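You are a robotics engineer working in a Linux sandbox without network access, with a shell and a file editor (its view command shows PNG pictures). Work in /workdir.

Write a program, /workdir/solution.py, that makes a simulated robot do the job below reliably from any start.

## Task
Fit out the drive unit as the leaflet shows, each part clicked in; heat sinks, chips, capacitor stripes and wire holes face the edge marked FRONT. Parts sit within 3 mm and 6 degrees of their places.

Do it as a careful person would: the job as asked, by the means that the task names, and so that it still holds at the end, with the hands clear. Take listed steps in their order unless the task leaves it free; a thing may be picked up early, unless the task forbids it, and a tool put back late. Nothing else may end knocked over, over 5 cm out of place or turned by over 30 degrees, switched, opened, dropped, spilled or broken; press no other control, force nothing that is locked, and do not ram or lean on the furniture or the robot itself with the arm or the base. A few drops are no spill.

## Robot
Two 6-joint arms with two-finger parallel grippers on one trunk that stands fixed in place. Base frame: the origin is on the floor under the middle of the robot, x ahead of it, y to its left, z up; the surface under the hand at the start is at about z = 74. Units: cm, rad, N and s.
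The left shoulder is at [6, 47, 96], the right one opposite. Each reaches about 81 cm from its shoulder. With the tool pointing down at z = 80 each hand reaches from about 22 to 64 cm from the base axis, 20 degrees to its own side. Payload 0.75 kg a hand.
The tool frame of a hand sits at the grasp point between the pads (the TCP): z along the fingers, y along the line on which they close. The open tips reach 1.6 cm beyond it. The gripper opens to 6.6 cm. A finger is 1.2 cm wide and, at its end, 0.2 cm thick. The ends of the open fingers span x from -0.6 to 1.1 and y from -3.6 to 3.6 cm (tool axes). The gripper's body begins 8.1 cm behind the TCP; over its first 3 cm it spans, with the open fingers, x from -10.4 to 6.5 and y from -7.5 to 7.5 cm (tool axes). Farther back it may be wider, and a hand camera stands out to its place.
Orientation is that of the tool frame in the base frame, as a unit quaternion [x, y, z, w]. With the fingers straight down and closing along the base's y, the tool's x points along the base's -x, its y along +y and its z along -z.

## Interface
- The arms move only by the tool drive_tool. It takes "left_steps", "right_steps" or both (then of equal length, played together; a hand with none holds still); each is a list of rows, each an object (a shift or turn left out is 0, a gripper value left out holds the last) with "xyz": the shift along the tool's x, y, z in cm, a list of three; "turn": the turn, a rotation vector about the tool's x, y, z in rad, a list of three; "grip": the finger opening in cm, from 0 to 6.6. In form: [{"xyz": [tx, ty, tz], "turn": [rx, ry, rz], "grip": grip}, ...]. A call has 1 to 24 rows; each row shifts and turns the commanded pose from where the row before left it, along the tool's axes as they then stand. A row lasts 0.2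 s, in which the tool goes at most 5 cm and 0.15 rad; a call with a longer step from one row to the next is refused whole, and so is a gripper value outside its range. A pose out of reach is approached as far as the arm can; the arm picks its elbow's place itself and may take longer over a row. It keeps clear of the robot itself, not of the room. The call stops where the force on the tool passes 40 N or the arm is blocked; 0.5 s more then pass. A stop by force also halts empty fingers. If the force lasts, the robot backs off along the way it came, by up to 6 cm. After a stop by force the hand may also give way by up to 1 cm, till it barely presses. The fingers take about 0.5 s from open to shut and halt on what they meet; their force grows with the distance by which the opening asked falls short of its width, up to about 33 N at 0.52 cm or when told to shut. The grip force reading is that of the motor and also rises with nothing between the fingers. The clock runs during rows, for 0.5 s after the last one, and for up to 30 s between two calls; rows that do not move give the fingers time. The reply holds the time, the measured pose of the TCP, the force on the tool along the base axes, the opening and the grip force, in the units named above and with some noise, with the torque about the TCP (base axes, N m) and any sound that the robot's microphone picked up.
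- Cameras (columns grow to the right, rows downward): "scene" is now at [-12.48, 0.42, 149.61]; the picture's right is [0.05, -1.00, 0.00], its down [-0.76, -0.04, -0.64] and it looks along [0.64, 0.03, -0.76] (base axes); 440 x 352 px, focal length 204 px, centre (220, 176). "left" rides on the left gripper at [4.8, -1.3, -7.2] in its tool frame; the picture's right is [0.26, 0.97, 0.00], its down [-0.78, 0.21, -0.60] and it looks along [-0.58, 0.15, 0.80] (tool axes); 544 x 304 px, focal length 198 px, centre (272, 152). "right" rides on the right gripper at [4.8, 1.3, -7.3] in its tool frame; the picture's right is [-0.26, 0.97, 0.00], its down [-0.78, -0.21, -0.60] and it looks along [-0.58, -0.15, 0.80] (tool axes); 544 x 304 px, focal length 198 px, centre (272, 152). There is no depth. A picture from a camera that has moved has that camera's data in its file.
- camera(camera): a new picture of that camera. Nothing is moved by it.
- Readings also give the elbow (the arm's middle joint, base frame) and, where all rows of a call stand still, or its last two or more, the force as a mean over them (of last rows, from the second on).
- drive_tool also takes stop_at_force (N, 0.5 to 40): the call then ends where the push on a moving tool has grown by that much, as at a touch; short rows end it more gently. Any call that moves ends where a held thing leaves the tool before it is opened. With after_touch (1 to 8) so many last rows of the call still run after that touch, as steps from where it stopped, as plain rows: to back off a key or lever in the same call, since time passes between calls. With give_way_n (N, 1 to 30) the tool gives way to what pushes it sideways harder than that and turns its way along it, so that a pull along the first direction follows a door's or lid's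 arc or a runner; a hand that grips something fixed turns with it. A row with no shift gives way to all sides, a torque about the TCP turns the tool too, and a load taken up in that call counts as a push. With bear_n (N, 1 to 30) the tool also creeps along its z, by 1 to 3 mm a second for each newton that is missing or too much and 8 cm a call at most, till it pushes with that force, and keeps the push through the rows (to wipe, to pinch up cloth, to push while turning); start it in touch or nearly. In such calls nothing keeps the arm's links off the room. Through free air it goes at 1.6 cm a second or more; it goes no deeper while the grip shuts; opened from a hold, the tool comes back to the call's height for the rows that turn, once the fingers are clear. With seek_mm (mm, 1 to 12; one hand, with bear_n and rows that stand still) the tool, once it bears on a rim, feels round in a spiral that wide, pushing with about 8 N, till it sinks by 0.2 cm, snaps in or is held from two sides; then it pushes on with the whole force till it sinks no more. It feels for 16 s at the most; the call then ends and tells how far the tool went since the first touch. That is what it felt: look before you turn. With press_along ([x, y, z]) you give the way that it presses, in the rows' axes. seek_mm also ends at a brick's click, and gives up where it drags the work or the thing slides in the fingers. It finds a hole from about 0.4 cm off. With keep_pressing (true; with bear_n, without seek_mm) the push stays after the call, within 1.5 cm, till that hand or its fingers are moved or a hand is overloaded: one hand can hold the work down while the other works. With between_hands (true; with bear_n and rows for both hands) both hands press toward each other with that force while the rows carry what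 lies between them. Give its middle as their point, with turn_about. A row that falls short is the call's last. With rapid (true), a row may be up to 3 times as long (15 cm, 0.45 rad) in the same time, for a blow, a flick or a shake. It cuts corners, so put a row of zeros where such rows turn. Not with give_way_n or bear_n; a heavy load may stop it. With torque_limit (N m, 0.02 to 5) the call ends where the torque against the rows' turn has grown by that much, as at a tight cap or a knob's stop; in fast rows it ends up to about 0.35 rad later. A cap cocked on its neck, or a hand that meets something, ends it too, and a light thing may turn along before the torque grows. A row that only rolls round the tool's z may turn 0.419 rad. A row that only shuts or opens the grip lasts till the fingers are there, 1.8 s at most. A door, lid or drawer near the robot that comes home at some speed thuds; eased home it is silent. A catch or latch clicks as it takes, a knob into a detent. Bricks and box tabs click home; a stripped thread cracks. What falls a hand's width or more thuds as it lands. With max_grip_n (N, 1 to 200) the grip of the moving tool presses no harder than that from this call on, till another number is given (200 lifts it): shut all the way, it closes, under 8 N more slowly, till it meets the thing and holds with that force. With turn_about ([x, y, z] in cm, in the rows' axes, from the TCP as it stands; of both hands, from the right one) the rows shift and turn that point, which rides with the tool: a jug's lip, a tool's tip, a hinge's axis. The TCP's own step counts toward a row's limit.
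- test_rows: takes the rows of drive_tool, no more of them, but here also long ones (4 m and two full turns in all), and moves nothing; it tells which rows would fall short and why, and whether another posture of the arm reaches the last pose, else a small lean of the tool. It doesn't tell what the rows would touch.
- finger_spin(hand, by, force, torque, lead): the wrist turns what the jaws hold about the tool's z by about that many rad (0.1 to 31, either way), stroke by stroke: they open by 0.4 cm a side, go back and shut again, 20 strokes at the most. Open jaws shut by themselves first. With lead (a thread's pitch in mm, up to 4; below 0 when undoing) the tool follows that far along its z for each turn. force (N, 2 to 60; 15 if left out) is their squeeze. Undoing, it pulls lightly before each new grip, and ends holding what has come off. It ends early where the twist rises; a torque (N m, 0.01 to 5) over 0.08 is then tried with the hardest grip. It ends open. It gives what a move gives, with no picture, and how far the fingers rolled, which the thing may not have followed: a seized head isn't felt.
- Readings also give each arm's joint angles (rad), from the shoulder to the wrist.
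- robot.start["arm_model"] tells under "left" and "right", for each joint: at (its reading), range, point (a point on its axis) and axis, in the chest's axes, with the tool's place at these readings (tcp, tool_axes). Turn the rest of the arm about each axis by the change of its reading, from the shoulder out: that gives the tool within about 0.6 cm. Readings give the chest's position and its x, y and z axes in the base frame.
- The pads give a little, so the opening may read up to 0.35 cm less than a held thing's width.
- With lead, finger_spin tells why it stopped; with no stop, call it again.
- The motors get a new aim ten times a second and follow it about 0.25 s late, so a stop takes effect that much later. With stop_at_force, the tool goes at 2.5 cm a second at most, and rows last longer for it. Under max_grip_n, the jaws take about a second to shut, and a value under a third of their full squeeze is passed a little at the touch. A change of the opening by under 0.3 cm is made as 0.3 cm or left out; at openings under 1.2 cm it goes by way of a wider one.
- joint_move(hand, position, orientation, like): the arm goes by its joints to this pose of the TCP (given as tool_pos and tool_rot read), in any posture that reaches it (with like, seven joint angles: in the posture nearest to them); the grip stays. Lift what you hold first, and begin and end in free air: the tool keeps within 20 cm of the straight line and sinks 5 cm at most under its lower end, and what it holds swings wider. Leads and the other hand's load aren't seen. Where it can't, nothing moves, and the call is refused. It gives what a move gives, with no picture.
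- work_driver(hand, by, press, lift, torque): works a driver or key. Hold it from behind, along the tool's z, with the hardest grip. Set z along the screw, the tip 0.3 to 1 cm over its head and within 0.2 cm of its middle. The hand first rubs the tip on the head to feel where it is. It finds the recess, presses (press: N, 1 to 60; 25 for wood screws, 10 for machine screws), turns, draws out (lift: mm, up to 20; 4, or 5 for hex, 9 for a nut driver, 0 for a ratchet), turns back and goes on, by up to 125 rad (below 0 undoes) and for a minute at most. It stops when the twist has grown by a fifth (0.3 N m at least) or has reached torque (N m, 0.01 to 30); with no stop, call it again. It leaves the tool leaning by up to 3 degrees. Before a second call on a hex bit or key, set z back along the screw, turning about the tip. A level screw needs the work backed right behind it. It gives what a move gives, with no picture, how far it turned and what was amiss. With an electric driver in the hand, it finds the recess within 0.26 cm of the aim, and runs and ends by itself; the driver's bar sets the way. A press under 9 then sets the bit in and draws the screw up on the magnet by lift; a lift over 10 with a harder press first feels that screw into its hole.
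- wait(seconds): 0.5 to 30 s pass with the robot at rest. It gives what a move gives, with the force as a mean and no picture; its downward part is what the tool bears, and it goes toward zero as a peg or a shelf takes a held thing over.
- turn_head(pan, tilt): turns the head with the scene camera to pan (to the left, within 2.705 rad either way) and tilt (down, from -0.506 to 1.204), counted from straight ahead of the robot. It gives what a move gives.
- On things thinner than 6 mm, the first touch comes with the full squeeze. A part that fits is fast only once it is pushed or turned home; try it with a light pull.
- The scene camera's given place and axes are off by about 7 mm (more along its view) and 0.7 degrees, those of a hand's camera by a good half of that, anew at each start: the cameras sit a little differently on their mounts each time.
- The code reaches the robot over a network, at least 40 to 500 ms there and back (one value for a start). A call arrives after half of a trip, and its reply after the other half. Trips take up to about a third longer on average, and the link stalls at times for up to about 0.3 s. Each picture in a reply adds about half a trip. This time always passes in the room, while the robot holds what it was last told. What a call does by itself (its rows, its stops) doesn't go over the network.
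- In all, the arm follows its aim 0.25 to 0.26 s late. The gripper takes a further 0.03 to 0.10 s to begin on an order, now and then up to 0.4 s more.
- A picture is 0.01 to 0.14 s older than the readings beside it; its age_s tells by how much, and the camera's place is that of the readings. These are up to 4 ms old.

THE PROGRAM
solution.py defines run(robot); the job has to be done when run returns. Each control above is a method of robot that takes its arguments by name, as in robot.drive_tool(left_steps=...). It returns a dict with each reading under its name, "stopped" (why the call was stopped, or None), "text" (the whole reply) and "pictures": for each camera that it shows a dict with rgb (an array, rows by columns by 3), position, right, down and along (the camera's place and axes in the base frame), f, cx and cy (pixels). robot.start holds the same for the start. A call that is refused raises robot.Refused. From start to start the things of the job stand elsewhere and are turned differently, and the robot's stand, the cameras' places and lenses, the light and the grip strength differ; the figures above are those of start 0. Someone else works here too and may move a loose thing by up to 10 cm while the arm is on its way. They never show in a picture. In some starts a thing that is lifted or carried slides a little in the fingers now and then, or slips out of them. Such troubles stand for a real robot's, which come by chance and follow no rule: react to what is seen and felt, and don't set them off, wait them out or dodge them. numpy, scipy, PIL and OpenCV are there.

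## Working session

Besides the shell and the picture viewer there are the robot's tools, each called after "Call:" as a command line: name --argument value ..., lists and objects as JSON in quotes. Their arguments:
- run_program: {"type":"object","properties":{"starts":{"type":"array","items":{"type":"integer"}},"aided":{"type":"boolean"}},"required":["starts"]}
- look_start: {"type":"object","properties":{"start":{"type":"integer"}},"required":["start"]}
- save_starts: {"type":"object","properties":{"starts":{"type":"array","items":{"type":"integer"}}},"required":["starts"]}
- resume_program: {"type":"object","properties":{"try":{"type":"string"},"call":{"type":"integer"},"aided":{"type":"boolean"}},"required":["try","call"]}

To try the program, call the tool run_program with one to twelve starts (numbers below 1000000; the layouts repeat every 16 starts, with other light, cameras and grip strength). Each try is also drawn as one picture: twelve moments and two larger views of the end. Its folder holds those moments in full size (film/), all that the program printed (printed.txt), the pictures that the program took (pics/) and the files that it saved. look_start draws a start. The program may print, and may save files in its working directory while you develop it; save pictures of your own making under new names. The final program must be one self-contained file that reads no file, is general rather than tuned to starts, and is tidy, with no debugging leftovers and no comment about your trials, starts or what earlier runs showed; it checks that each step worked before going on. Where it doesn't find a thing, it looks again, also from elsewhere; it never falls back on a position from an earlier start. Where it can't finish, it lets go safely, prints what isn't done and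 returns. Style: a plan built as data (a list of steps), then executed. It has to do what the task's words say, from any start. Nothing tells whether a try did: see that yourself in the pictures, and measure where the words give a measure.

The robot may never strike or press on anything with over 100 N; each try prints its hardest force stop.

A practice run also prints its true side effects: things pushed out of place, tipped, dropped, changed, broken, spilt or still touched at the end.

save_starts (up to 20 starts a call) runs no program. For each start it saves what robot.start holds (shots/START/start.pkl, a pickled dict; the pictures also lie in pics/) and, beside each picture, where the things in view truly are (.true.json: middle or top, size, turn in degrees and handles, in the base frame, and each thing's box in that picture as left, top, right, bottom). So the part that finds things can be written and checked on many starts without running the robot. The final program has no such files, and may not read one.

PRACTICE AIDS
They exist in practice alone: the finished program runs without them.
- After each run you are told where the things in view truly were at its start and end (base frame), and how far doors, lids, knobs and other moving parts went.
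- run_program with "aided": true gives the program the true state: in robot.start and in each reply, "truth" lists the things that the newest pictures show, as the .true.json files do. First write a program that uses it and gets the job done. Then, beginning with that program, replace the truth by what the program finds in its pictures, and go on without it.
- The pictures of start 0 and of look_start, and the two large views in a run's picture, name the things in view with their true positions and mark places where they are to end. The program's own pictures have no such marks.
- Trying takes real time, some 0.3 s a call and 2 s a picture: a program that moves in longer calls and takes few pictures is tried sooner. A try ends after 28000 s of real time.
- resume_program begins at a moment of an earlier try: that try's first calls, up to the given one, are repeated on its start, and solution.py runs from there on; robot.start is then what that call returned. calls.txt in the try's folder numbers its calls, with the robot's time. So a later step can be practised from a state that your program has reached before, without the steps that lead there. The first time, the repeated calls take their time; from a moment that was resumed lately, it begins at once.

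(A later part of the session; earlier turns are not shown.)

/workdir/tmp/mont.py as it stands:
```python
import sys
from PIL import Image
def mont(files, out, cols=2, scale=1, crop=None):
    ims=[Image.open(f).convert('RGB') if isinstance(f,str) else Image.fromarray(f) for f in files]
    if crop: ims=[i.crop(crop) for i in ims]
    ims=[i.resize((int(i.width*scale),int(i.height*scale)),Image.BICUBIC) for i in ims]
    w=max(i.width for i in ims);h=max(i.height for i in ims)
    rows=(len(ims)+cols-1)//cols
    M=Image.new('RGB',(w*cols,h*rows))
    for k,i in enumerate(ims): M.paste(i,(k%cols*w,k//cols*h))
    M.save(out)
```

Call:
run_program --starts '[7,15]' --aided true

```text
start 7: the program ran to its end; ended at 586 s after 333 calls; force stops 2, the hardest at 43 N; side effects: none; picture: runs/009_start7/film.png
truly, at the start (base frame, cm): drive unit middle [29.7, -4.5, 76.0], turned -89.0 degrees; power card middle [42.5, 32.0, 77.0], turned -90.0 degrees; power card middle [42.5, 25.0, 77.0], turned -90.0 degrees; power card middle [42.5, 18.0, 77.0], turned -90.0 degrees; control card middle [37.0, 22.0, 77.0], turned -90.0 degrees; relay middle [57.8, 29.5, 75.8], turned 146.0 degrees; relay middle [51.9, 13.2, 75.8], turned -78.0 degrees; relay middle [34.2, 39.0, 74.9], turned 112.0 degrees; capacitor middle [37.3, -22.8, 76.0], turned 173.0 degrees; capacitor middle [40.2, -34.0, 76.0], turned 142.0 degrees; choke middle [46.1, -30.4, 75.2], turned 112.0 degrees; choke middle [46.5, -4.6, 75.2], turned 63.0 degrees; blue fuse middle [36.4, 45.4, 74.4], turned 102.0 degrees; red fuse middle [50.0, 25.3, 74.4], turned -114.0 degrees; yellow fuse middle [28.2, 12.9, 74.8], turned -83.0 degrees; three-way terminal block middle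 [43.0, -23.5, 75.3], turned 179.0 degrees
truly, at the end (base frame, cm): drive unit middle [29.8, -4.5, 76.0], turned -89.0 degrees; power card middle [36.2, 5.5, 79.3], turned -89.0 degrees; power card middle [36.1, -1.0, 79.3], turned -90.0 degrees; power card middle [36.3, -8.0, 79.5], turned -89.0 degrees; relay middle [31.6, 6.5, 78.4], turned -90.0 degrees; relay middle [31.5, 2.1, 78.9], turned -89.0 degrees; relay middle [34.2, 39.0, 74.9], turned 112.0 degrees; capacitor middle [32.0, -9.0, 78.7], turned -85.0 degrees; capacitor middle [27.9, -11.9, 77.7], turned 91.0 degrees; choke middle [27.2, -9.1, 78.0], turned -90.0 degrees; choke middle [27.3, -14.8, 78.1], turned -89.0 degrees; yellow fuse middle [28.2, 12.9, 74.8], turned -83.0 degrees; three-way terminal block middle [22.2, 6.2, 78.0], turned -90.0 degrees; two-way terminal block middle [27.6, -28.2, 75.3], turned 101.0 degrees; four-way terminal block middle [26.9, -22.8, 75.3], turned -165.0 degrees

start 15: the program ran to its end; ended at 414 s after 343 calls; force stops 2, the hardest at 44 N; side effects: none; picture: runs/009_start15/film.png
truly, at the start (base frame, cm): drive unit middle [39.0, -5.0, 76.0], turned -90.0 degrees; power card middle [47.5, 32.0, 77.0], turned -90.0 degrees; power card middle [47.5, 25.0, 77.0], turned -90.0 degrees; power card middle [47.5, 18.0, 77.0], turned -90.0 degrees; control card middle [42.0, 22.0, 77.0], turned -90.0 degrees; relay middle [53.9, 11.1, 75.8], turned -36.0 degrees; relay middle [45.4, 45.5, 75.8], turned -34.0 degrees; relay middle [27.5, 12.3, 75.8], turned -136.0 degrees; capacitor middle [53.8, -21.7, 76.0], turned 103.0 degrees; capacitor middle [29.7, -34.7, 76.0], turned -83.0 degrees; choke middle [41.2, -49.5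, 75.2], turned -139.0 degrees; choke middle [55.9, -30.9, 75.2], turned -18.0 degrees; blue fuse middle [55.0, 6.0, 74.4], turned 94.0 degrees; red fuse middle [47.2, 38.2, 74.7], turned 71.0 degrees; yellow fuse middle [25.7, 0.6, 74.4], turned -142.0 degrees; five-way terminal block middle [56.1, -13.8, 75.3], turned -62.0 degrees
truly, at the end (base frame, cm): drive unit middle [38.6, -4.5, 76.0], turned -89.0 degrees; power card middle [43.8, 10.6, 75.5], turned -179.0 degrees; power card middle [45.3, -1.0, 79.3], turned -89.0 degrees; power card middle [47.5, 18.0, 77.0], turned -90.0 degrees; control card middle [42.0, 22.0, 77.0], turned -90.0 degrees; relay middle [40.3, -6.1, 77.9], turned -80.0 degrees; relay middle [40.5, 1.8, 78.4], turned -89.0 degrees; capacitor middle [42.9, -11.5, 77.7], turned 110.0 degrees; capacitor middle [41.0, -14.7, 78.7], turned -85.0 degrees; choke middle [36.3, -9.0, 78.1], turned -89.0 degrees; choke middle [36.2, -14.7, 78.1], turned -89.0 degrees; blue fuse middle [55.0, 6.0, 74.4], turned 94.0 degrees; yellow fuse middle [25.7, 0.6, 74.4], turned -142.0 degrees; five-way terminal block middle [31.1, -0.6, 78.0], turned -89.0 degrees; two-way terminal block middle [53.4, -6.4, 75.3], turned -6.0 degrees; four-way terminal block middle [45.7, -37.0, 75.3], turned 175.0 degrees
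```

```bash
cd /workdir && head -120 runs/009_start7/log.txt | cut -c1-260
```

```text
9 20 left mount [-0.16  0.15  0.46] [ 0.06  0.05 -0.  ]
9 20  cal 0.8 True [-0.38  0.46  0.23  3.99  0.57 -0.35] [-0.17 -0.52 -0.25 -0.02 -0.01  0.02]
9 20  cal 0.74 True [-0.41  0.5   0.23  4.02  0.67 -0.47] [-0.17 -0.57 -0.21 -0.01  0.01  0.02]
9 20  cal 0.7 True [-0.44  0.55  0.21  4.09  0.58 -0.53] [-0.14 -0.55 -0.15  0.03  0.01  0.03]
17 40 right mount [ 0.28  0.01 -0.26] [ 0.2  -0.07  0.08]
17 40  cal 0.77 True [-0.59  0.07 -0.14  1.73  1.78  0.68] [ 0.66  0.05  0.16 -0.03 -0.01 -0.01]
17 40  cal 0.67 True [-0.55  0.04 -0.11  1.7   1.65  0.75] [ 0.7   0.05  0.16  0.03 -0.   -0.01]
17 40  cal 0.74 True [-0.55  0.24  0.11  1.79  1.11  0.72] [ 0.64  0.08  0.43  0.13 -0.05 -0.  ]
18 44 STEP Step(part='power card', x=-10.0, y=7.2) left 0 0 1.24 plain
20 48  seen 0.94 [-0.13  0.18 -0.55  2.43  0.05 -0.24]
21 51   settle [-0.53  0.29 -1.4 ] [ 0.62  0.3  -0.32] lag [-0.35  0.26 -0.81] [1.6, -0.3, 3.0]
22 52   settle [ 0.    0.15 -0.03] [ 0.18  0.17 -0.19] lag [-0.34  0.41 -0.85] [3.1, 0.0, 3.5]
23 54   settle [0.07 0.05 0.14] [-0.07  0.09 -0.04] lag [-0.28  0.45 -0.71] [-0.6, 0.4, 1.3]
24 55   settle [ 0.09 -0.04  0.18] [-0.15  0.01 -0.04] lag [-0.2   0.4  -0.53] [-1.8, 0.4, 1.7]
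25 56   settle [ 0.2  -0.14  0.18] [-0.56 -0.09  0.13] lag [-0.02  0.28 -0.34] [-3.5, 1.4, 0.8]
26 57   settle [ 0.18 -0.18  0.15] [-0.36 -0.58  0.12] lag [ 0.16  0.12 -0.18] [-3.4, 1.4, 1.1]
28 60  gripped 1.11 [-0.02  0.07  0.13  0.14 -0.17  0.04]
30 62  inhand lift 0.83 change(part axes) [ 0.07 -0.    0.04  0.63  0.11 -0.05] sd [0.01 0.01 0.01 0.17 0.12 0.08] gap 1.11 32.2
32 66  inhand 1.2 0.9 change(part axes) [-0.05 -0.09  0.01 -1.03  0.34  0.05] sd [0.02 0.01 0.01 0.16 0.13 0.08] gap 1.1 32.3
32 66  board 0.69 True local-global at seat [-0.06 -0.02 -0.06 -0.04  0.04 -0.07] part in seat [-0.04  0.14  5.39 -0.35  0.33  0.09] ([36.2, 5.7, 84.8], -89.0, 1, [82.2, 87.4])
32 66   settle [-0.15 -0.04 -3.29] [-0.35 -0.33  0.09] lag [-0.06 -0.19 -0.38] [-6.1, 9.4, -2.3]
34 69  inhand 0.5 0.91 change(part axes) [ 0.04  0.07 -0.01  0.72 -0.28 -0.01] sd [0.01 0.01 0.01 0.14 0.1  0.07] gap 1.1 31.5
34 69  board 0.69 True local-global at seat [ 0.   -0.02 -0.03 -0.15  0.02 -0.04] part in seat [ 0.32  0.21  2.47  0.69 -0.41 -0.05] ([36.2, 5.4, 81.9], -89.0, 1, [79.2, 84.5])
34 69   settle [-0.22  0.32 -1.07] [ 0.69  0.41 -0.06] lag [-0.21  0.15 -0.81] [1.2, -1.2, 3.0]
35 72   settle [0.11 0.02 0.18] [ 0.24  0.18 -0.18] lag [-0.09  0.16 -0.63] [-2.7, 2.9, 1.5]
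36 73   settle [ 0.13 -0.22  0.2 ] [-0.14 -0.4   0.02] lag [ 0.04 -0.02 -0.41] [-6.9, 7.5, 0.0]
37 74   settle [ 0.04 -0.01  0.06] [-0.31 -0.1   0.04] lag [ 0.05 -0.02 -0.36] [-2.5, 3.3, 1.4]
38 74  inhand None 0.86 change(part axes) [-0.01 -0.    0.01 -0.01  0.03  0.02] sd [0.01 0.01 0.01 0.16 0.1  0.09] gap 1.1 32.1
38 74  board 0.72 True local-global at seat [-0.02 -0.03 -0.01  0.03  0.04 -0.15] part in seat [ 0.01 -0.02  1.33 -0.51  0.09  0.2 ] ([36.1, 5.7, 80.8], -89.0, 0, [78.2, 83.4])
39 76   plain [ 0.21  0.17  1.28 -0.21 -0.4   0.18] [-1.4, 3.3, 1.7] lag? [-0.12  0.13 -0.71]
40 78   plain [ 0.15  0.14  0.74 -0.37 -0.08  0.15] [-0.9, 2.4, 1.1] lag? [-0.11  0.1  -0.57]
41 79   plain [ 0.17  0.12  0.66 -0.37 -0.08  0.15] [-1.8, 3.6, 5.1] lag? [-0.09  0.12 -0.89]
42 80   plain [ 0.15  0.08  0.45 -0.38 -0.09  0.12] [-1.7, 3.4, 9.5] lag? [-0.06  0.1  -1.08]
43 82   plain [ 0.18  0.07  0.24 -0.31 -0.18  0.1 ] [-2.4, 3.6, 11.8] lag? [-0.05  0.12 -1.27]
44 83   plain [ 0.18  0.11 -0.07 -0.25 -0.28  0.15] [-2.9, 4.0, 12.1] lag? [-0.09  0.11 -1.36]
45 84    << ['heard: snap']
45 84   plain [ 0.21  0.11 -0.23 -0.25 -0.28  0.14] [-4.3, 6.8, 19.0] lag? [-0.09  0.14 -1.6 ]
46 86   plain [ 0.22  0.13 -0.24 -0.25 -0.28  0.14] [-4.8, 8.7, 24.6] lag? [-0.11  0.15 -1.99]
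47 87   plain [ 0.23  0.15 -0.25 -0.17 -0.36  0.13] [-8.0, 11.2, 27.4] lag? [-0.13  0.15 -2.38]
48 88   plain [ 0.25  0.16 -0.27 -0.11 -0.61  0.12] [-9.6, 13.6, 31.7] lag? [-0.14  0.15 -2.76]
49 90   plain [ 0.27  0.2  -0.27 -0.04 -0.7   0.11] [-13.1, 18.5, 32.5] lag? [-0.18  0.16 -3.16]
50 91   plain [ 0.38  0.25 -0.38  0.19 -0.95  0.09] [-10.5, 16.0, 32.8] lag? [-0.21  0.24 -3.45]
51 93    << ['stopped in row 2 (left hand): the force on the tool passed its limit at 40 N (the readings are from after the stop); the commanded pose is now the measured one']
51 93   stop [ 0.42  0.17 -0.45  0.19 -1.12  0.15] [-3.7, 4.3, 1.9] lag? [0. 0. 0.]
52 94   after [ 0.42  0.17 -0.45  0.19 -1.12  0.15] [-0.3, -0.1, 3.4] lag? [0. 0. 0.]
53 94  inhand in 0.9 change(part axes) [-0.31 -0.15  0.27 -2.39  1.98  0.21] sd [0.01 0.01 0.01 0.16 0.09 0.08] gap 1.12 32.1
53 94   vis [ 0.11  0.02 -0.18 -2.21  0.86  0.34] [-0.3, -0.1, 3.4] lag? [0. 0. 0.]
53 94   truth ([36.2, 5.6, 79.3], -89.0, 2, [76.6, 81.9]) ([29.8, -4.5, 76.0], -89.0, 0, [74.0, 77.9])
55 97   open [ 0.16  0.07 -0.18 -2.05  0.69  0.33] [0.5, -1.4, 0.4] lag? [-0.04  0.04  0.  ]
56 99   lag after [ 0.32 -0.2   1.72]
57 99   truth ([36.2, 5.6, 79.3], -89.0, 2, [76.6, 81.9]) ([29.8, -4.5, 76.0], -89.0, 0, [74.0, 77.9]) seat [36.67  5.67 76.6 ]
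57 99 STEP Step(part='power card', x=-3.4, y=7.2) left 0 0 1.24 seek
59 102  seen 0.95 [-0.02  0.49 -0.49  1.48  0.3  -0.19]
60 105   settle [-0.6   0.26 -2.43] [ 1.66  1.05 -0.09] lag [-0.46  0.33 -0.73] [1.7, -1.0, 3.0]
61 107   settle [0.09 0.   0.07] [ 0.07  0.08 -0.18] lag [-0.37  0.33 -0.66] [-0.8, -0.5, 2.7]
62 108  gripped 1.11 [-0.01  0.11  0.09 -0.09 -0.08  0.18]
64 111  inhand lift 0.76 change(part axes) [ 0.11 -0.14  0.02 -0.75 -0.26 -1.42] sd [0.02 0.02 0.01 0.23 0.16 0.12] gap 1.11 31.5
66 115  inhand 1.2 0.89 change(part axes) [-0.08  0.05  0.04  1.2   0.39  1.58] sd [0.02 0.01 0.01 0.14 0.13 0.08] gap 1.11 32.0
66 115  board 0.61 True local-global at seat [ 0.01  0.01  0.01 -0.15  0.06 -0.12] part in seat [-0.12 -0.04  5.54  1.79 -0.03  1.43] ([36.1, -0.9, 84.9], -88.0, 2, [82.2, 87.5])
66 115   settle [ 0.02 -0.11 -3.44] [1.79 0.03 1.43] lag [ 0.05 -0.01 -0.6 ] [-4.3, 6.8, 0.8]
68 118  inhand 0.5 0.88 change(part axes) [ 0.06  0.03 -0.03  0.2  -0.42 -0.13] sd [0.02 0.01 0.01 0.17 0.13 0.09] gap 1.11 32.1
68 118  board 0.69 True local-global at seat [ 0.    0.01 -0.02 -0.14  0.22 -0.23] part in seat [ 0.1   0.1   1.87  0.03 -0.46  0.29] ([36.3, -1.0, 81.3], -89.0, 0, [78.7, 83.9])
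68 118   settle [-0.1   0.11 -0.47] [0.03 0.46 0.28] lag [-0.06  0.06 -0.37] [-8.0, 13.0, -1.0]
69 120   settle [-0.15  0.08 -0.17] [0.11 0.38 0.26] lag [-0.2   0.11 -0.55] [-5.0, 9.1, -0.3]
70 121   settle [-0.15  0.06 -0.13] [0.11 0.22 0.11] lag [-0.35  0.15 -0.68] [0.0, 1.7, 0.6]
71 122   settle [-0.01 -0.01  0.11] [ 0.04 -0.02 -0.07] lag [-0.35  0.14 -0.57] [3.4, -3.7, 2.7]
72 122  inhand None 0.88 change(part axes) [ 0.01  0.01 -0.    0.1  -0.08 -0.02] sd [0.02 0.02 0.01 0.25 0.17 0.09] gap 1.11 32.0
72 122  board 0.71 True local-global at seat [ 0.04  0.06  0.07 -0.07  0.08 -0.29] part in seat [-0.08 -0.07  1.17  0.07  0.08  0.06] ([36.2, -0.9, 80.6], -89.0, 0, [78.0, 83.2])
73 128    << ['the left tool went since the first touch: [0.05, -0.02, -0.61]', 'heard: snap', 'stopped in row 2 (left hand): it sank and bears again, or is held from two sides; the commanded pose is now the measured one']
73 128 SETBACK stopped in row 2 (left hand): it sank and bears again, or is held from two sides; the commanded pose is now the measured one
76 133 STEP Step(part='power card', x=3.2, y=7.2) left 0 -15 1.24 bear
78 136  seen 0.88 [-0.05  0.7  -0.37  2.06  0.62  0.27]
79 138   settle [-0.44 -0.11 -2.65] [ 1.53  1.4  -0.25] lag [-0.14  0.3  -0.94] [2.4, -1.2, 2.6]
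80 140   settle [ 0.27 -0.21  0.31] [-0.18 -0.41 -0.19] lag [ 0.12  0.11 -0.62] [-5.9, 4.4, 1.6]
81 142   settle [ 0.09 -0.04  0.22] [-0.16 -0.25 -0.09] lag [ 0.21  0.08 -0.4 ] [-3.1, 1.7, 2.5]
82 143   settle [0.06 0.01 0.21] [-0.15 -0.1   0.07] lag [ 0.26  0.1  -0.18] [-2.0, 2.1, 1.1]
83 144   settle [0.04 0.01 0.19] [-0.13 -0.11  0.15] lag [0.3  0.11 0.01] [-3.1, 1.3, -0.9]
84 145   settle [ 0.13 -0.01  0.18] [-0.37 -0.21  0.19] lag [0.41 0.12 0.19] [-2.3, 0.9, -0.4]
86 148  gripped 1.11 [-0.09  0.01  0.11  0.07 -0.03  0.03]
88 150  inhand lift 0.88 change(part axes) [ 0.11  0.   -0.01 -0.18 -1.   -0.26] sd [0.02 0.01 0.01 0.13 0.1  0.08] gap 1.1 31.6
90 153  inhand 1.2 0.87 change(part axes) [-0.03 -0.    0.   -0.04  0.1   0.07] sd [0.01 0.01 0.01 0.09 0.08 0.06] gap 1.1 31.7
90 153  board 0.69 True local-global at seat [-0.04 -0.03  0.    0.14 -0.07  0.12] part in seat [-0.08  0.    5.28  0.25 -0.32 -0.02] ([36.2, -7.4, 84.7], -89.0, 1, [82.0, 87.3])
90 153   settle [ 0.01 -0.08 -3.18] [ 0.24  0.32 -0.08] lag [ 0.11 -0.2  -0.38] [-8.7, 14.5, -1.7]
92 156  inhand 0.5 0.94 change(part axes) [ 0.05  0.01 -0.02  0.08 -0.3  -0.03] sd [0.01 0.01 0.01 0.09 0.08 0.06] gap 1.1 32.4
92 156  board 0.73 True local-global at seat [-0.07 -0.01  0.03  0.03  0.22 -0.01] part in seat [ 0.19  0.02  2.23 -0.15 -0.19  0.18] ([36.3, -7.6, 81.7], -89.0, 0, [79.1, 84.3])
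92 156   settle [-0.03  0.2  -0.83] [-0.11  0.19  0.22] lag [ 0.08 -0.06 -0.57] [-5.2, 6.9, 0.9]
93 159   settle [0.03 0.17 0.19] [-0.1   0.28 -0.07] lag [ 0.09  0.09 -0.39] [2.5, -6.8, 1.8]
94 160   settle [-0.08  0.08  0.23] [ 0.14  0.03 -0.18] lag [ 0.03  0.16 -0.15] [2.9, -6.3, 0.0]
95 161   settle [ 0.06 -0.17  0.55] [-0.16 -0.47 -0.08] lag [0.08 0.04 0.4 ] [5.2, -9.4, -0.4]
96 163   settle [ 0.21 -0.38  0.55] [-0.42 -0.96  0.3 ] lag [ 0.24 -0.25  0.96] [-1.2, 2.4, -2.1]
97 164   settle [ 0.05 -0.17  0.18] [-0.18 -0.38  0.36] lag [ 0.27 -0.37  1.14] [-3.9, 5.2, -2.5]
98 165   settle [-0.14  0.25 -0.23] [ 0.15  0.35 -0.14] lag [ 0.14 -0.16  0.91] [4.2, -7.6, -0.5]
100 166  inhand None 0.91 change(part axes) [ 0.03  0.   -0.01  0.   -0.16  0.07] sd [0.02 0.01 0.01 0.09 0.09 0.07] gap 1.1 31.5
100 166  board 0.7 True local-global at seat [-0.03  0.01  0.05  0.06  0.08 -0.07] part in seat [-0.12 -0.11  0.79 -0.27  0.2  -0.07] ([36.2, -7.3, 80.3], -89.0, 1, [77.7, 82.9])
101 171   bear [ 0.94  0.11 -0.1   0.74 -2.32 -0.01] [-11.5, 23.1, 26.2] lag? [-0.01  0.57  2.35]
102 173   after [ 0.94  0.12 -0.1   0.82 -2.26  0.09] [-10.9, 22.4, 26.0] lag? [-0.01  0.58  2.35]
103 173  inhand in 0.53 change(part axes) [-0.26 -0.1  -0.16 -1.52  3.54  0.44] sd [0.02 0.01 0.02 0.14 0.15 0.12] gap 1.12 32.0
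103 173   vis [ 0.69  0.02 -0.27 -0.71  1.28  0.53] [-10.9, 22.4, 26.0] lag? [-0.01  0.58  2.35]
103 173   truth ([36.4, -7.9, 79.5], -89.0, 8, [76.6, 82.5]) ([29.8, -4.5, 76.0], -89.0, 0, [74.0, 77.9])
104 175   open [ 0.49 -0.13 -3.02 -0.93  2.18  0.18] [-4.6, 4.9, 2.6] lag? [ 0.09 -0.09  2.76]
105 177   lag after [ 0.43 -0.18  5.32]
106 177   truth ([36.4, -7.9, 79.5], -89.0, 7, [76.6, 82.5]) ([29.8, -4.5, 76.0], -89.0, 0, [74.0, 77.9]) seat [36.96 -7.52 76.6 ]
106 177 STEP Step(part='control card', x=10.1, y=7.2) left 180 30 0.52 plain
109 185  seen 0.79 [-0.01 -0.1  -0.41 -0.61 -0.92 -0.08]
110 188   settle [ 0.13 -0.77 -0.73] [-0.33  0.22  0.31] lag [0.35 0.01 2.32] [-5.7, 2.8, 2.2]
111 189   settle [-0.02 -0.    0.05] [0.01 0.11 0.55] lag [0.34 0.01 2.37] [-5.2, 3.2, 3.2]
112 191  gripped 0.44 [-0.07 -0.1   0.08 -0.03 -0.02 -0.21]
114 193  inhand lift 0.9 change(part axes) [ 0.23  0.13 -0.66  1.5   0.76  0.03] sd [0.06 0.02 0.08 0.21 0.8  0.16] gap 0.44 31.8
116 197  inhand 1.2 0.7 change(part axes) [-0.21  0.08  0.29  0.1   2.   -0.94] sd [0.06 0.03 0.09 0.29 0.86 0.22] gap 0.44 31.9
116 197  board 0.69 True local-global at seat [-0.01 -0.04 -0.03 -0.15 -0.13  0.02] part in seat [-0.42 -0.2   2.06 -0.11  3.53 -1.63] ([36.6, -14.0, 81.8], -89.0, 1, [79.2, 84.4])
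116 197   settle [ 0.2  -0.43  0.04] [ 0.87  3.58 -1.26] lag [ 0.27 -0.13  3.17] [-9.0, 14.7, 1.4]
118 200  inhand 0.5 0.74 change(part axes) [-0.05 -0.02  0.07 -0.37 -0.35  0.25] sd [0.07 0.03 0.1  0.29 0.94 0.22] gap 0.44 32.1
118 200  board 0.64 True local-global at seat [ 0.01 -0.01 -0.01 -0.06  0.03  0.  ] part in seat [-0.15 -0.23  0.48 -1.09  0.55  0.39] ([36.6, -14.2, 80.2], -88.0, 2, [77.5, 82.9])
118 200   settle [ 0.23 -0.14  0.92] [0.69 0.56 0.92] lag [ 0.39 -0.08  4.83] [8.5, -13.3, -1.4]
119 202   settle [ 0.12 -0.12  0.98] [0.29 0.12 0.47] lag [ 0.45 -0.18  5.81] [10.1, -15.5, -2.8]
120 204   settle [-0.1  -0.25  0.17] [-0.16  0.3  -0.37] lag [ 0.37 -0.4   5.98] [4.3, -5.7, -4.5]
121 205   settle [-0.21  0.03 -0.49] [-0.24 -0.21 -0.17] lag [ 0.19 -0.4   5.5 ] [-2.3, 3.5, -3.2]
122 207   settle [-0.04  0.13 -0.52] [-0.34 -0.23  0.13] lag [ 0.19 -0.29  4.98] [-2.4, 4.6, -3.2]
123 208   settle [ 0.11  0.33 -0.64] [ 0.19 -0.71 -0.39] lag [ 0.3  -0.04  4.34] [2.5, -3.8, -1.2]
124 210   settle [ 0.1   0.07 -0.15] [ 0.06 -0.13 -0.28] lag [0.4  0.01 4.19] [5.8, -9.1, -1.1]
```

```bash
cd /workdir && (tail -n +121 runs/009_start7/log.txt; cat runs/009_start15/log.txt) | awk '/inhand None/{n=1} /  board/{if(n){print;n=0};next} /settle|inhand 1.2|inhand 0.5|after|open|vis|SETBACK|cal /{next} {print}' | sed 's/local-global at seat \[[^]]*\]//; s/ sd \[[^]]*\]//; s/the commanded pose is now the measured one//; s/change(part axes)//; s/(the readings are from after the stop)//; s/lag?.*//; s/\[74.0, 77.9\].*//; s/Step(part=//; s/  */ /g' | cut -c1-200 | head -175
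```

```text
126 211 inhand None 0.73 [-0.09 0.08 0.18 0.56 -0.36 -0.12] gap 0.44 32.5
126 211 board 0.63 True part in seat [-0.14 0.08 1.62 0.74 -0.28 -0.16] ([36.8, -14.3, 81.2], -88.0, 2, [78.5, 83.9])
127 213 plain [-0.11 0.12 1.64 0.82 -0.36 -0.14] [3.5, -5.6, 0.0] 
128 214 plain [-0.05 0.2 1.66 0.92 -0.57 0.05] [0.4, -2.0, 1.9] 
129 216 plain [ 0.08 0.22 1.67 1.05 -0.83 -0.17] [-1.2, 0.1, 2.8] 
130 217 plain [ 0.13 0.25 1.49 1.18 -1.02 -0.08] [0.6, -1.6, 2.3] 
131 218 plain [ 0.11 0.27 1.17 1.17 -1.02 -0.11] [-0.9, 0.7, 3.4] 
132 220 plain [ 0.12 0.23 0.76 1.23 -1.11 -0.14] [1.6, -3.4, 2.1] 
133 221 plain [ 0.15 0.2 0.5 1.2 -1.3 -0.1 ] [0.4, -0.6, 2.9] 
134 223 plain [ 0.23 0.15 0.4 1.04 -1.45 -0.15] [-1.0, 1.8, 7.7] 
135 224 plain [ 0.25 0.17 0.39 1.03 -1.6 -0.16] [-3.8, 7.6, 9.2] 
136 225 plain [ 0.28 0.24 0.4 1.08 -1.71 -0.06] [-3.4, 7.0, 14.1] 
137 227 plain [ 0.34 0.28 0.37 1.08 -2.04 -0.16] [-6.5, 15.4, 16.6] 
138 228 plain [ 0.58 0.43 0.47 1.52 -2.67 -0.31] [-1.4, 7.0, 18.8] 
139 229 plain [ 0.66 0.48 0.46 1.56 -2.93 -0.22] [-4.0, 10.5, 19.4] 
140 231 plain [ 0.78 0.5 0.47 1.64 -3.34 -0.3 ] [-3.9, 11.3, 20.9] 
142 232 inhand in 0.78 [-0.23 -0.41 0.14 -5.34 1.71 0.19] gap 0.47 31.7
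142 232 truth ([37.1, -14.8, 80.1], -89.0, 4, [77.4, 82.9]) ([29.8, -4.5, 76.0], -89.0, 0, 
146 238 truth ([37.1, -14.8, 80.0], -89.0, 9, [77.1, 82.9]) ([29.8, -4.5, 76.0], -89.0, 0, 
146 238 STEP 'relay', x=-11.0, y=2.2) left 90 0 1.8 seek
149 248 seen 0.84 [ 0.32 -0.12 -0.48 0.49 -0.19 -0.17]
155 257 gripped 1.68 [ 0.08 0.03 -0.07 -0.03 0.13 0.01]
157 259 inhand lift 0.81 [-0.07 0.05 -0.12 0. -0.29 -0.66] gap 1.68 32.1
163 270 inhand None 0.78 [-0.02 0.02 -0.02 0.25 0.09 0.02] gap 1.68 31.6
163 270 board 0.65 True part in seat [-0. 0.05 2.03 0.27 -0.41 -0.19] ([31.7, 6.5, 80.4], -90.0, 1, [78.6, 82.2])
164 277 << ['the left tool went since the first touch: [-0.08, 0.06, -0.68]', 'heard: snap', 'stopped in row 2 (left hand): it sank and bears again, or is held from two sides; ']
167 282 STEP 'relay', x=-6.2, y=2.2) left 270 0 1.8 bear
170 289 seen 0.86 [-0.15 -0.05 -0.34 -0.49 -0.06 0.76]
173 295 gripped 1.68 [ 0.05 -0.06 0.1 0.16 -0.09 -0.41]
175 297 inhand lift 0.89 [-0.05 -0.07 -0.14 0.13 0.44 -0.36] gap 1.68 31.8
187 314 inhand None 0.61 [-0.01 0. -0.02 0.74 0.46 -0.31] gap 1.68 31.8
187 314 board 0.54 True part in seat [-0.08 -0.06 1.48 0.8 0.63 0.01] ([31.7, 1.8, 79.9], -89.0, 1, [78.1, 81.7])
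188 318 bear [ 1.03 0.49 1.25 2.39 -2.08 -0.47] [-3.8, 11.1, 25.8] 
190 320 inhand in 0.49 [-0.04 -0.11 0.1 -2.94 0.34 -0.28] gap 1.69 32.0
190 320 truth ([32.2, 0.8, 79.7], -90.0, 1, [77.9, 81.6]) ([29.8, -4.5, 76.0], -89.0, 0, 
193 324 truth ([31.6, 2.0, 79.0], -89.0, 23, [76.7, 81.2]) ([29.8, -4.5, 76.0], -89.0, 0, 
193 324 no route 'relay', x=-1.4, y=2.2)
193 324 STEP 'capacitor', x=4.5, y=2.4) right 90 0 2.38 seek
197 335 seen 0.85 [-0.07 -0.2 0.57 -0.19 0.32 0.26]
205 347 gripped 2.35 [-0.07 -0.12 0.3 -0.07 -0.02 -0.35]
207 350 inhand lift 0.81 [ 0.05 -0.04 -0.03 0.26 0.05 -3.31] gap 2.35 32.2
214 362 inhand None 0.6 [-0.1 -0.22 0.15 -1.79 1.46 1.15] gap 2.35 31.9
214 362 board 0.55 True part in seat [-0.12 -0.23 1.25 -1.92 1.47 1.42] ([32.2, -9.0, 79.5], -85.0, 1, [77.5, 81.5])
215 368 << ['the right tool went since the first touch: [-0.06, 0.0, -0.71]', 'heard: snap', 'stopped in row 2 (right hand): it sank and bears again, or is held from two sides; ']
218 372 STEP 'capacitor', x=10.3, y=2.4) right 90 0 2.38 bear
220 378 seen 0.87 [-0.1 -0.48 0.74 0.09 -0.07 0.28]
228 390 gripped 2.35 [ 0.04 -0.22 0.12 -0.47 0.25 0.15]
230 392 inhand lift 0.74 [-0.08 0.07 -0.2 0.64 0.17 -3.75] gap 2.35 32.0
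242 411 inhand None 0.55 [-0.11 -0.32 0.23 -2.55 1.46 0.81] gap 2.35 32.2
242 411 board 0.62 True part in seat [ 0.06 -0.35 1.35 -2.68 1.03 0.9 ] ([32.3, -15.0, 79.4], -85.0, 1, [77.4, 81.5])
243 415 bear [-0.72 0.65 1.25 -0.55 3.16 0.72] [-8.2, -9.9, 27.8] 
245 417 inhand in 0.52 [ 0.23 0.22 -0.15 0.68 -3.6 -1.29] gap 2.36 31.8
245 417 truth ([33.1, -14.2, 79.4], -85.0, 1, [77.4, 81.5]) ([29.8, -4.5, 76.0], -89.0, 0, 
248 422 truth ([32.1, -9.0, 78.7], -85.0, 0, [76.7, 80.7]) ([29.8, -4.5, 76.0], -89.0, 0, 
248 422 STEP 'choke', x=4.5, y=-2.4) right 0 0 2.8 plain
250 427 seen 0.44 [ 0.2 -0.39 0.18 0.43 -1.15 -0.33]
258 439 gripped 2.58 [-0.06 -0.03 0.13 -0.14 -0.03 -0.14]
260 441 inhand lift 0.35 [-0.07 -0.01 0.08 -0.77 -0.69 -0.21] gap 2.58 31.6
269 458 inhand None 0.43 [-0.28 0.09 0.01 2.26 7.66 0.86] gap 2.58 31.6
269 458 board 0.42 False part in seat [-0.3 0.11 1.12 2.33 7.44 0.79] ([27.3, -9.1, 78.7], -89.0, 4, [77.4, 80.0])
270 460 plain [-0.37 0.12 0.92 2.34 7.43 0.79] [-1.3, -3.1, 1.0] 
271 461 plain [-0.39 0.11 0.67 2.26 7.35 0.78] [-4.0, -7.4, 7.8] 
272 463 plain [-0.4 0.12 0.66 2.43 7.34 0.79] [-6.8, -10.9, 16.0] 
273 464 plain [-0.44 0.15 0.63 2.35 7.43 0.78] [-7.5, -13.7, 23.0] 
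274 465 plain [-0.45 0.18 0.55 2.51 7.59 0.86] [-7.2, -14.2, 28.4] 
275 467 stop [-0.48 0.13 0.52 2.42 7.68 1.1 ] [-0.8, -1.5, 1.6] 
277 468 inhand in 0.38 [-0.05 -0.04 0.38 -2.11 -5.36 -0.74] gap 2.6 31.8
277 468 truth ([27.3, -9.0, 78.2], -89.0, 2, [76.9, 79.4]) ([29.8, -4.5, 76.0], -89.0, 0, 
281 474 truth ([27.3, -9.1, 78.0], -90.0, 0, [76.8, 79.2]) ([29.8, -4.5, 76.0], -89.0, 0, 
281 474 STEP 'choke', x=10.3, y=-2.4) right 0 0 2.8 seek
283 480 seen 0.54 [ 0.25 -0.07 0.02 0.27 -0.79 0.21]
291 493 gripped 2.69 [ 0.49 -0.14 0.9 -0.27 -1.05 0.15]
293 495 inhand lift 0.3 [ 0.01 0.12 0.26 0.5 -4.37 -0.18] gap 2.69 31.7
305 514 inhand None 0.38 [ 0. 0.02 -0. 0.59 0.05 0.12] gap 2.69 31.9
305 514 board 0.47 True part in seat [-0. 0.01 0.93 0.53 0.24 0.11] ([27.3, -14.9, 78.6], -90.0, 6, [77.2, 80.0])
306 533 << ['the right tool went since the first touch: [-0.13, 0.0, -0.08]']
306 533 seek [-0.29 0.05 0.58 2.12 1.39 -0.11] [1.3, -5.6, 13.6] 
308 534 inhand in 0.27 [ 0.21 0.02 -0.07 0.52 -3.41 1.73] gap 2.69 31.8
308 534 truth ([27.3, -14.6, 78.3], -90.0, 7, [76.9, 79.7]) ([29.8, -4.5, 76.0], -89.0, 0, 
311 539 truth ([27.3, -14.8, 78.1], -89.0, 14, [76.6, 79.6]) ([29.8, -4.6, 76.0], -89.0, 0, 
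311 539 STEP '3-way terminal block', x=-10.8, y=-7.2) right 0 0 1.81 bear
314 549 seen 0.62 [-0.24 -0.28 0.23 -0.12 -0.52 0.8 ]
317 555 gripped 1.68 [ 0.04 -0.05 0.04 -0.09 0.09 0.16]
319 557 inhand lift 0.67 [ 0. 0.01 -0.15 -0.62 -0.78 0.34] gap 1.68 31.6
327 575 inhand None 0.65 [ 0.02 -0.19 -0.04 -3.72 -0.33 0.46] gap 1.68 31.8
327 575 board 0.48 True part in seat [ 0.05 -0.27 1.24 -3.97 -0.45 0.47] ([22.0, 6.1, 79.2], -90.0, 3, [77.8, 80.5])
328 580 << ['heard: snap']
328 580 bear [-0.05 0.05 -0.04 -3.96 -0.28 0.6 ] [-6.7, -25.1, 26.2] 
330 581 inhand in 0.49 [-0.44 -0.07 0.4 -2.68 5.93 -1.06] gap 1.69 32.2
330 581 truth ([22.3, 6.2, 78.0], -90.0, 2, [76.6, 79.3]) ([29.8, -4.5, 76.0], -89.0, 0, 
333 585 truth ([22.2, 6.2, 78.0], -90.0, 0, [76.7, 79.3]) ([29.8, -4.5, 76.0], -89.0, 0, 
333 585 no route '5-way terminal block', x=-4.0, y=-7.2)
333 585 no route '2-way terminal block', x=2.5, y=-7.2)
333 585 no route '4-way terminal block', x=9.0, y=-7.2)
9 16 left mount [-0.05 -0.65 -0.23] [-0.05 -0.08 -0.07]
17 32 right mount [ 0.1 0.29 -0.27] [ 0.04 0.01 -0.12]
18 35 STEP 'power card', x=-10.0, y=7.2) left 0 0 1.24 bear
20 39 seen 0.95 [ 0. 0.49 -0.09 2.15 0.07 0.02]
25 44 gripped 1.12 [ 0.06 0.08 0.11 0.22 -0.16 -0.23]
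27 46 inhand lift 0.83 [ 0.01 0.12 0. 2.11 -0.61 0.61] gap 1.14 22.8
39 58 inhand None 0.87 [-0.01 -0.02 0.01 -0.28 0.12 0.01] gap 1.12 22.8
39 58 board 0.73 True part in seat [-0.13 0.05 1.51 -0.29 0.17 -0.09] ([45.6, 5.2, 80.9], -90.0, 0, [78.3, 83.5])
40 62 bear [ 0.9 0.8 0.66 1.99 -2.1 -0.08] [1.5, 0.4, 26.5] 
42 63 inhand in 0.89 [-0.14 -0.13 0.01 -2.18 2.39 -0.12] gap 1.12 23.0
42 63 truth ([46.2, 4.3, 80.1], -90.0, 0, [77.5, 82.7]) ([39.1, -5.0, 76.0], -90.0, 0, 
45 66 truth ([45.5, 4.3, 79.9], -91.0, 17, [77.2, 82.6]) ([39.1, -5.0, 76.0], -90.0, 0, 
45 66 STEP 'power card', x=-3.4, y=7.2) left 0 -15 1.24 plain
47 68 seen 0.9 [-0.25 0.6 0.1 4.05 0.86 0.62]
54 75 gripped 1.12 [ 0.02 -0.02 0.05 0.09 -0.02 0.14]
56 77 inhand lift 0.9 [ 0.18 0.12 -0.1 0.8 -0.72 0.04] gap 1.12 22.6
68 90 inhand None 0.92 [ 0.06 -0.09 -0.05 -1.52 -0.44 0.35] gap 1.12 23.4
68 90 board 0.72 True part in seat [ 0.12 -0.15 1.12 -1.65 -0.56 0.26] ([45.4, -1.6, 80.5], -90.0, 2, [77.9, 83.2])
69 91 plain [-0. -0.23 0.76 -1.69 -0.41 0.54] [3.6, -3.0, 5.0] 
70 92 plain [ 0.1 -0.18 0.72 -1.5 -0.74 0.3 ] [2.9, -2.8, 1.9] 
71 93 plain [ 0.16 -0.05 0.56 -1.26 -0.97 0.31] [5.0, -5.5, 3.0] 
72 94 plain [ 0.15 -0.06 0.3 -1.1 -0.98 0.29] [3.0, -1.8, 6.1] 
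73 95 plain [ 0.15 -0.05 0.28 -1.1 -0.98 0.29] [5.8, -3.2, 10.8] 
74 96 << ['heard: snap']
74 96 plain [ 0.15 -0.02 -0.15 -1.03 -1.22 0.25] [4.1, -4.0, 9.0] 
75 97 plain [ 0.2 0.01 -0.18 -0.94 -1.3 0.26] [5.9, -5.0, 14.4] 
76 98 plain [ 0.19 0. -0.2 -1.04 -1.39 0.33] [-12.0, 13.9, 12.6] 
77 99 plain [ 0.21 0.04 -0.2 -1.04 -1.39 0.34] [-15.0, 19.2, 16.0] 
78 100 plain [ 0.25 0.1 -0.21 -0.96 -1.63 0.33] [-1.7, 4.8, 20.7] 
79 101 plain [ 0.3 0.17 -0.21 -0.81 -1.79 0.5 ] [-2.0, 8.6, 25.6] 
80 102 plain [ 0.31 0.18 -0.22 -0.89 -1.87 0.49] [-10.3, 15.2, 24.7] 
81 103 plain [ 0.44 0.26 -0.32 -0.65 -2.29 0.5 ] [-4.3, 9.7, 29.0] 
82 104 plain [ 0.45 0.26 -0.35 -0.74 -2.37 0.49] [-16.9, 20.7, 27.4] 
84 105 inhand in 0.88 [-0.33 -0.18 0.19 -2.59 3. -0.27] gap 1.16 22.9
84 105 truth ([45.7, -1.7, 79.3], -90.0, 3, [76.6, 81.9]) ([39.1, -5.0, 76.0], -90.0, 0, 
88 109 truth ([45.5, -1.5, 79.3], -90.0, 3, [76.6, 81.9]) ([38.9, -4.9, 76.0], -89.0, 0, 
88 109 STEP 'power card', x=3.2, y=7.2) left 0 -45 1.24 seek
90 112 seen 0.79 [ 0.08 0.76 -0.1 1.69 -0.01 0.45]
94 118 no route 'control card', x=10.1, y=7.2)
94 118 STEP 'relay', x=-11.0, y=2.2) left 90 0 1.8 plain
96 122 seen 0.89 [-0.04 0. 0.07 -0.14 -0.3 0.4 ]
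104 131 gripped 1.7 [ 0.26 0.05 0.07 0.09 -0.64 -0.46]
106 133 inhand lift 0.83 [-0.24 0.03 -0.09 -0.26 -0.99 -0.22] gap 1.7 22.9
118 146 inhand None 0.87 [-0.02 -0.02 0.09 0.51 1.13 0.94] gap 1.7 23.0
118 146 board 0.64 True part in seat [0.09 0.02 1.7 0.51 0.98 0.88] ([40.9, 6.0, 80.0], -90.0, 0, [78.2, 81.8])
119 147 plain [0.14 0.07 1.65 0.62 0.86 0.88] [4.8, -5.5, -1.0] 
120 148 plain [0.19 0.12 1.55 0.85 0.63 0.86] [5.7, -6.8, -0.3] 
121 149 plain [0.21 0.1 1.34 0.95 0.39 0.83] [5.2, -5.7, 0.2] 
122 150 plain [0.27 0.17 1.33 1.07 0.28 0.83] [2.8, -3.0, 1.9] 
123 151 plain [0.25 0.23 1.29 1.29 0.27 0.82] [2.7, -1.1, 5.2] 
124 152 plain [0.23 0.4 1.16 1.63 0.04 0.8 ] [1.4, 1.5, 3.7] 
125 153 plain [ 0.24 0.44 0.89 1.73 -0.08 0.89] [-0.9, 3.0, 7.7] 
126 154 plain [ 0.25 0.46 0.88 1.73 -0.08 0.78] [0.5, 0.8, 15.1] 
127 155 plain [ 0.28 0.48 0.86 1.84 -0.2 0.77] [-0.6, 3.2, 17.5] 
128 156 plain [ 0.29 0.49 0.85 1.95 -0.43 0.76] [-1.4, 3.9, 20.4] 
129 157 plain [ 0.3 0.54 0.82 2.06 -0.54 0.75] [-5.4, 10.0, 23.2] 
130 158 plain [ 0.32 0.56 0.8 2.17 -0.66 0.63] [-5.5, 9.5, 29.5] 
131 158 plain [ 0.34 0.59 0.7 2.4 -0.78 0.61] [-7.2, 12.8, 30.7] 
132 160 plain [ 0.35 0.69 0.52 2.62 -1.01 0.59] [-7.5, 11.9, 30.6] 
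134 160 inhand in 0.86 [-0.1 -0.16 0.41 0.17 3. -0.91] gap 1.72 23.2
134 160 truth ([41.3, 5.9, 79.2], -90.0, 1, [77.4, 81.0]) ([38.9, -4.9, 76.0], -90.0, 0, 
138 165 truth ([40.5, 6.1, 78.7], -89.0, 31, [76.4, 80.9]) ([38.9, -4.9, 76.0], -90.0, 0, 
138 165 STEP 'relay', x=-6.2, y=2.2) left 90 0 1.8 seek
140 167 seen 0.76 [-0.12 0.06 0.22 0.39 -0.03 0.56]
147 175 gripped 1.7 [ 0.11 -0.08 0.04 -0.09 -0.28 0.03]
149 177 inhand lift 0.81 [-0.14 0.02 -0.17 -0.2 0.09 0.47] gap 1.7 23.1
161 188 inhand None 0.88 [-0.01 -0.01 0.04 0.24 0.54 -0.11] gap 1.7 22.9
161 188 board 0.64 True part in seat [-0.08 0.08 1.49 0.24 0.56 -0.11] ([41.0, 1.4, 79.8], -90.0, 1, [78.0, 81.7])
162 202 << ['the left tool went since the first touch: [-0.36, 0.24, -0.85]', 'heard: snap', 'stopped in row 2 (left hand): it sank and bears again, or is held from two sides; ']
165 205 STEP 'relay', x=-1.4, y=2.2) left 0 -15 2.8 bear
167 208 seen 0.88 [ 0.13 0.11 -0.02 -0.27 -0.5 0.11]
170 212 gripped 2.7 [ 0.06 0. -0. 0.04 -0.13 0.02]
172 214 inhand lift 0.89 [ 0.05 0.06 -0.12 0.25 0.13 0.48] gap 2.7 23.1
184 227 inhand None 0.78 [ 0.02 -0.01 0.03 0.27 -1. 0.8 ] gap 2.7 22.6
184 227 board 0.69 True part in seat [-0.1 -0.02 1.82 0.07 -0.94 0.77] ([41.0, -3.4, 80.3], -89.0, 0, [78.5, 82.1])
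185 231 bear [ 2.19 0.92 0.9 3.34 -5.87 0.71] [-2.5, 4.5, 20.1] 
187 232 inhand in 0.51 [-0.53 -0.05 0.43 -2.93 2.92 0.28] gap 2.72 22.8
187 232 truth ([41.8, -5.3, 79.7], -87.0, 14, [77.7, 81.7]) ([38.9, -4.9, 76.0], -90.0, 0, 
190 235 truth ([41.3, -6.1, 77.8], -89.0, 65, [76.3, 79.4]) ([38.7, -4.4, 76.0], -90.0, 0, 
190 235 STEP 'capacitor', x=4.5, y=2.4) right 90 0 2.38 plain
194 245 seen 0.88 [ 0.32 -0.54 0.62 0.64 0.35 1.34]
```

```bash
cd /workdir
ls runs/009_start7/dbg | tr '\n' ' '; python3 - <<'E'
import sys;sys.path.insert(0,'tmp')
from mont import mont
mont([f'runs/009_start7/dbg/{n}.jpg' for n in ('0009_cal2','0038_hover','0214_hover','0260_lift','0269_hover','0327_hover')],'tmp/a.png',2,.85)
E
```

```text
0009_cal1.jpg 0009_cal2.jpg 0009_cal3.jpg 0017_cal1.jpg 0017_cal2.jpg 0017_cal3.jpg 0020_pre.jpg 0030_lift.jpg 0032_hover.jpg 0034_hover.jpg 0038_hover.jpg 0053_in.jpg 0057_end.jpg 0059_pre.jpg 0064_lift.jpg 0066_hover.jpg 0068_hover.jpg 0072_hover.jpg 0078_pre.jpg 0088_lift.jpg 0090_hover.jpg 0092_hover.jpg 0100_hover.jpg 0103_in.jpg 0106_end.jpg 0109_pre.jpg 0114_lift.jpg 0116_hover.jpg 0118_hover.jpg 0126_hover.jpg 0142_in.jpg 0146_end.jpg 0149_pre.jpg 0157_lift.jpg 0159_hover.jpg 0161_hover.jpg 0163_hover.jpg 0170_pre.jpg 0175_lift.jpg 0177_hover.jpg 0179_hover.jpg 0187_hover.jpg 0190_in.jpg 0193_end.jpg 0197_pre.jpg 0207_lift.jpg 0209_hover.jpg 0211_hover.jpg 0214_hover.jpg 0220_pre.jpg 0230_lift.jpg 0232_hover.jpg 0234_hover.jpg 0242_hover.jpg 0245_in.jpg 0248_end.jpg 0250_pre.jpg 0260_lift.jpg 0263_hover.jpg 0265_hover.jpg 0269_hover.jpg 0277_in.jpg 0281_end.jpg 0283_pre.jpg 0293_lift.jpg 0295_hover.jpg 0297_hover.jpg 0305_hover.jpg 0308_in.jpg 0311_end.jpg 0314_pre.jpg 0319_lift.jpg 0322_hover.jpg 0324_hover.jpg 0327_hover.jpg 0330_in.jpg 0333_end.jpg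 
```

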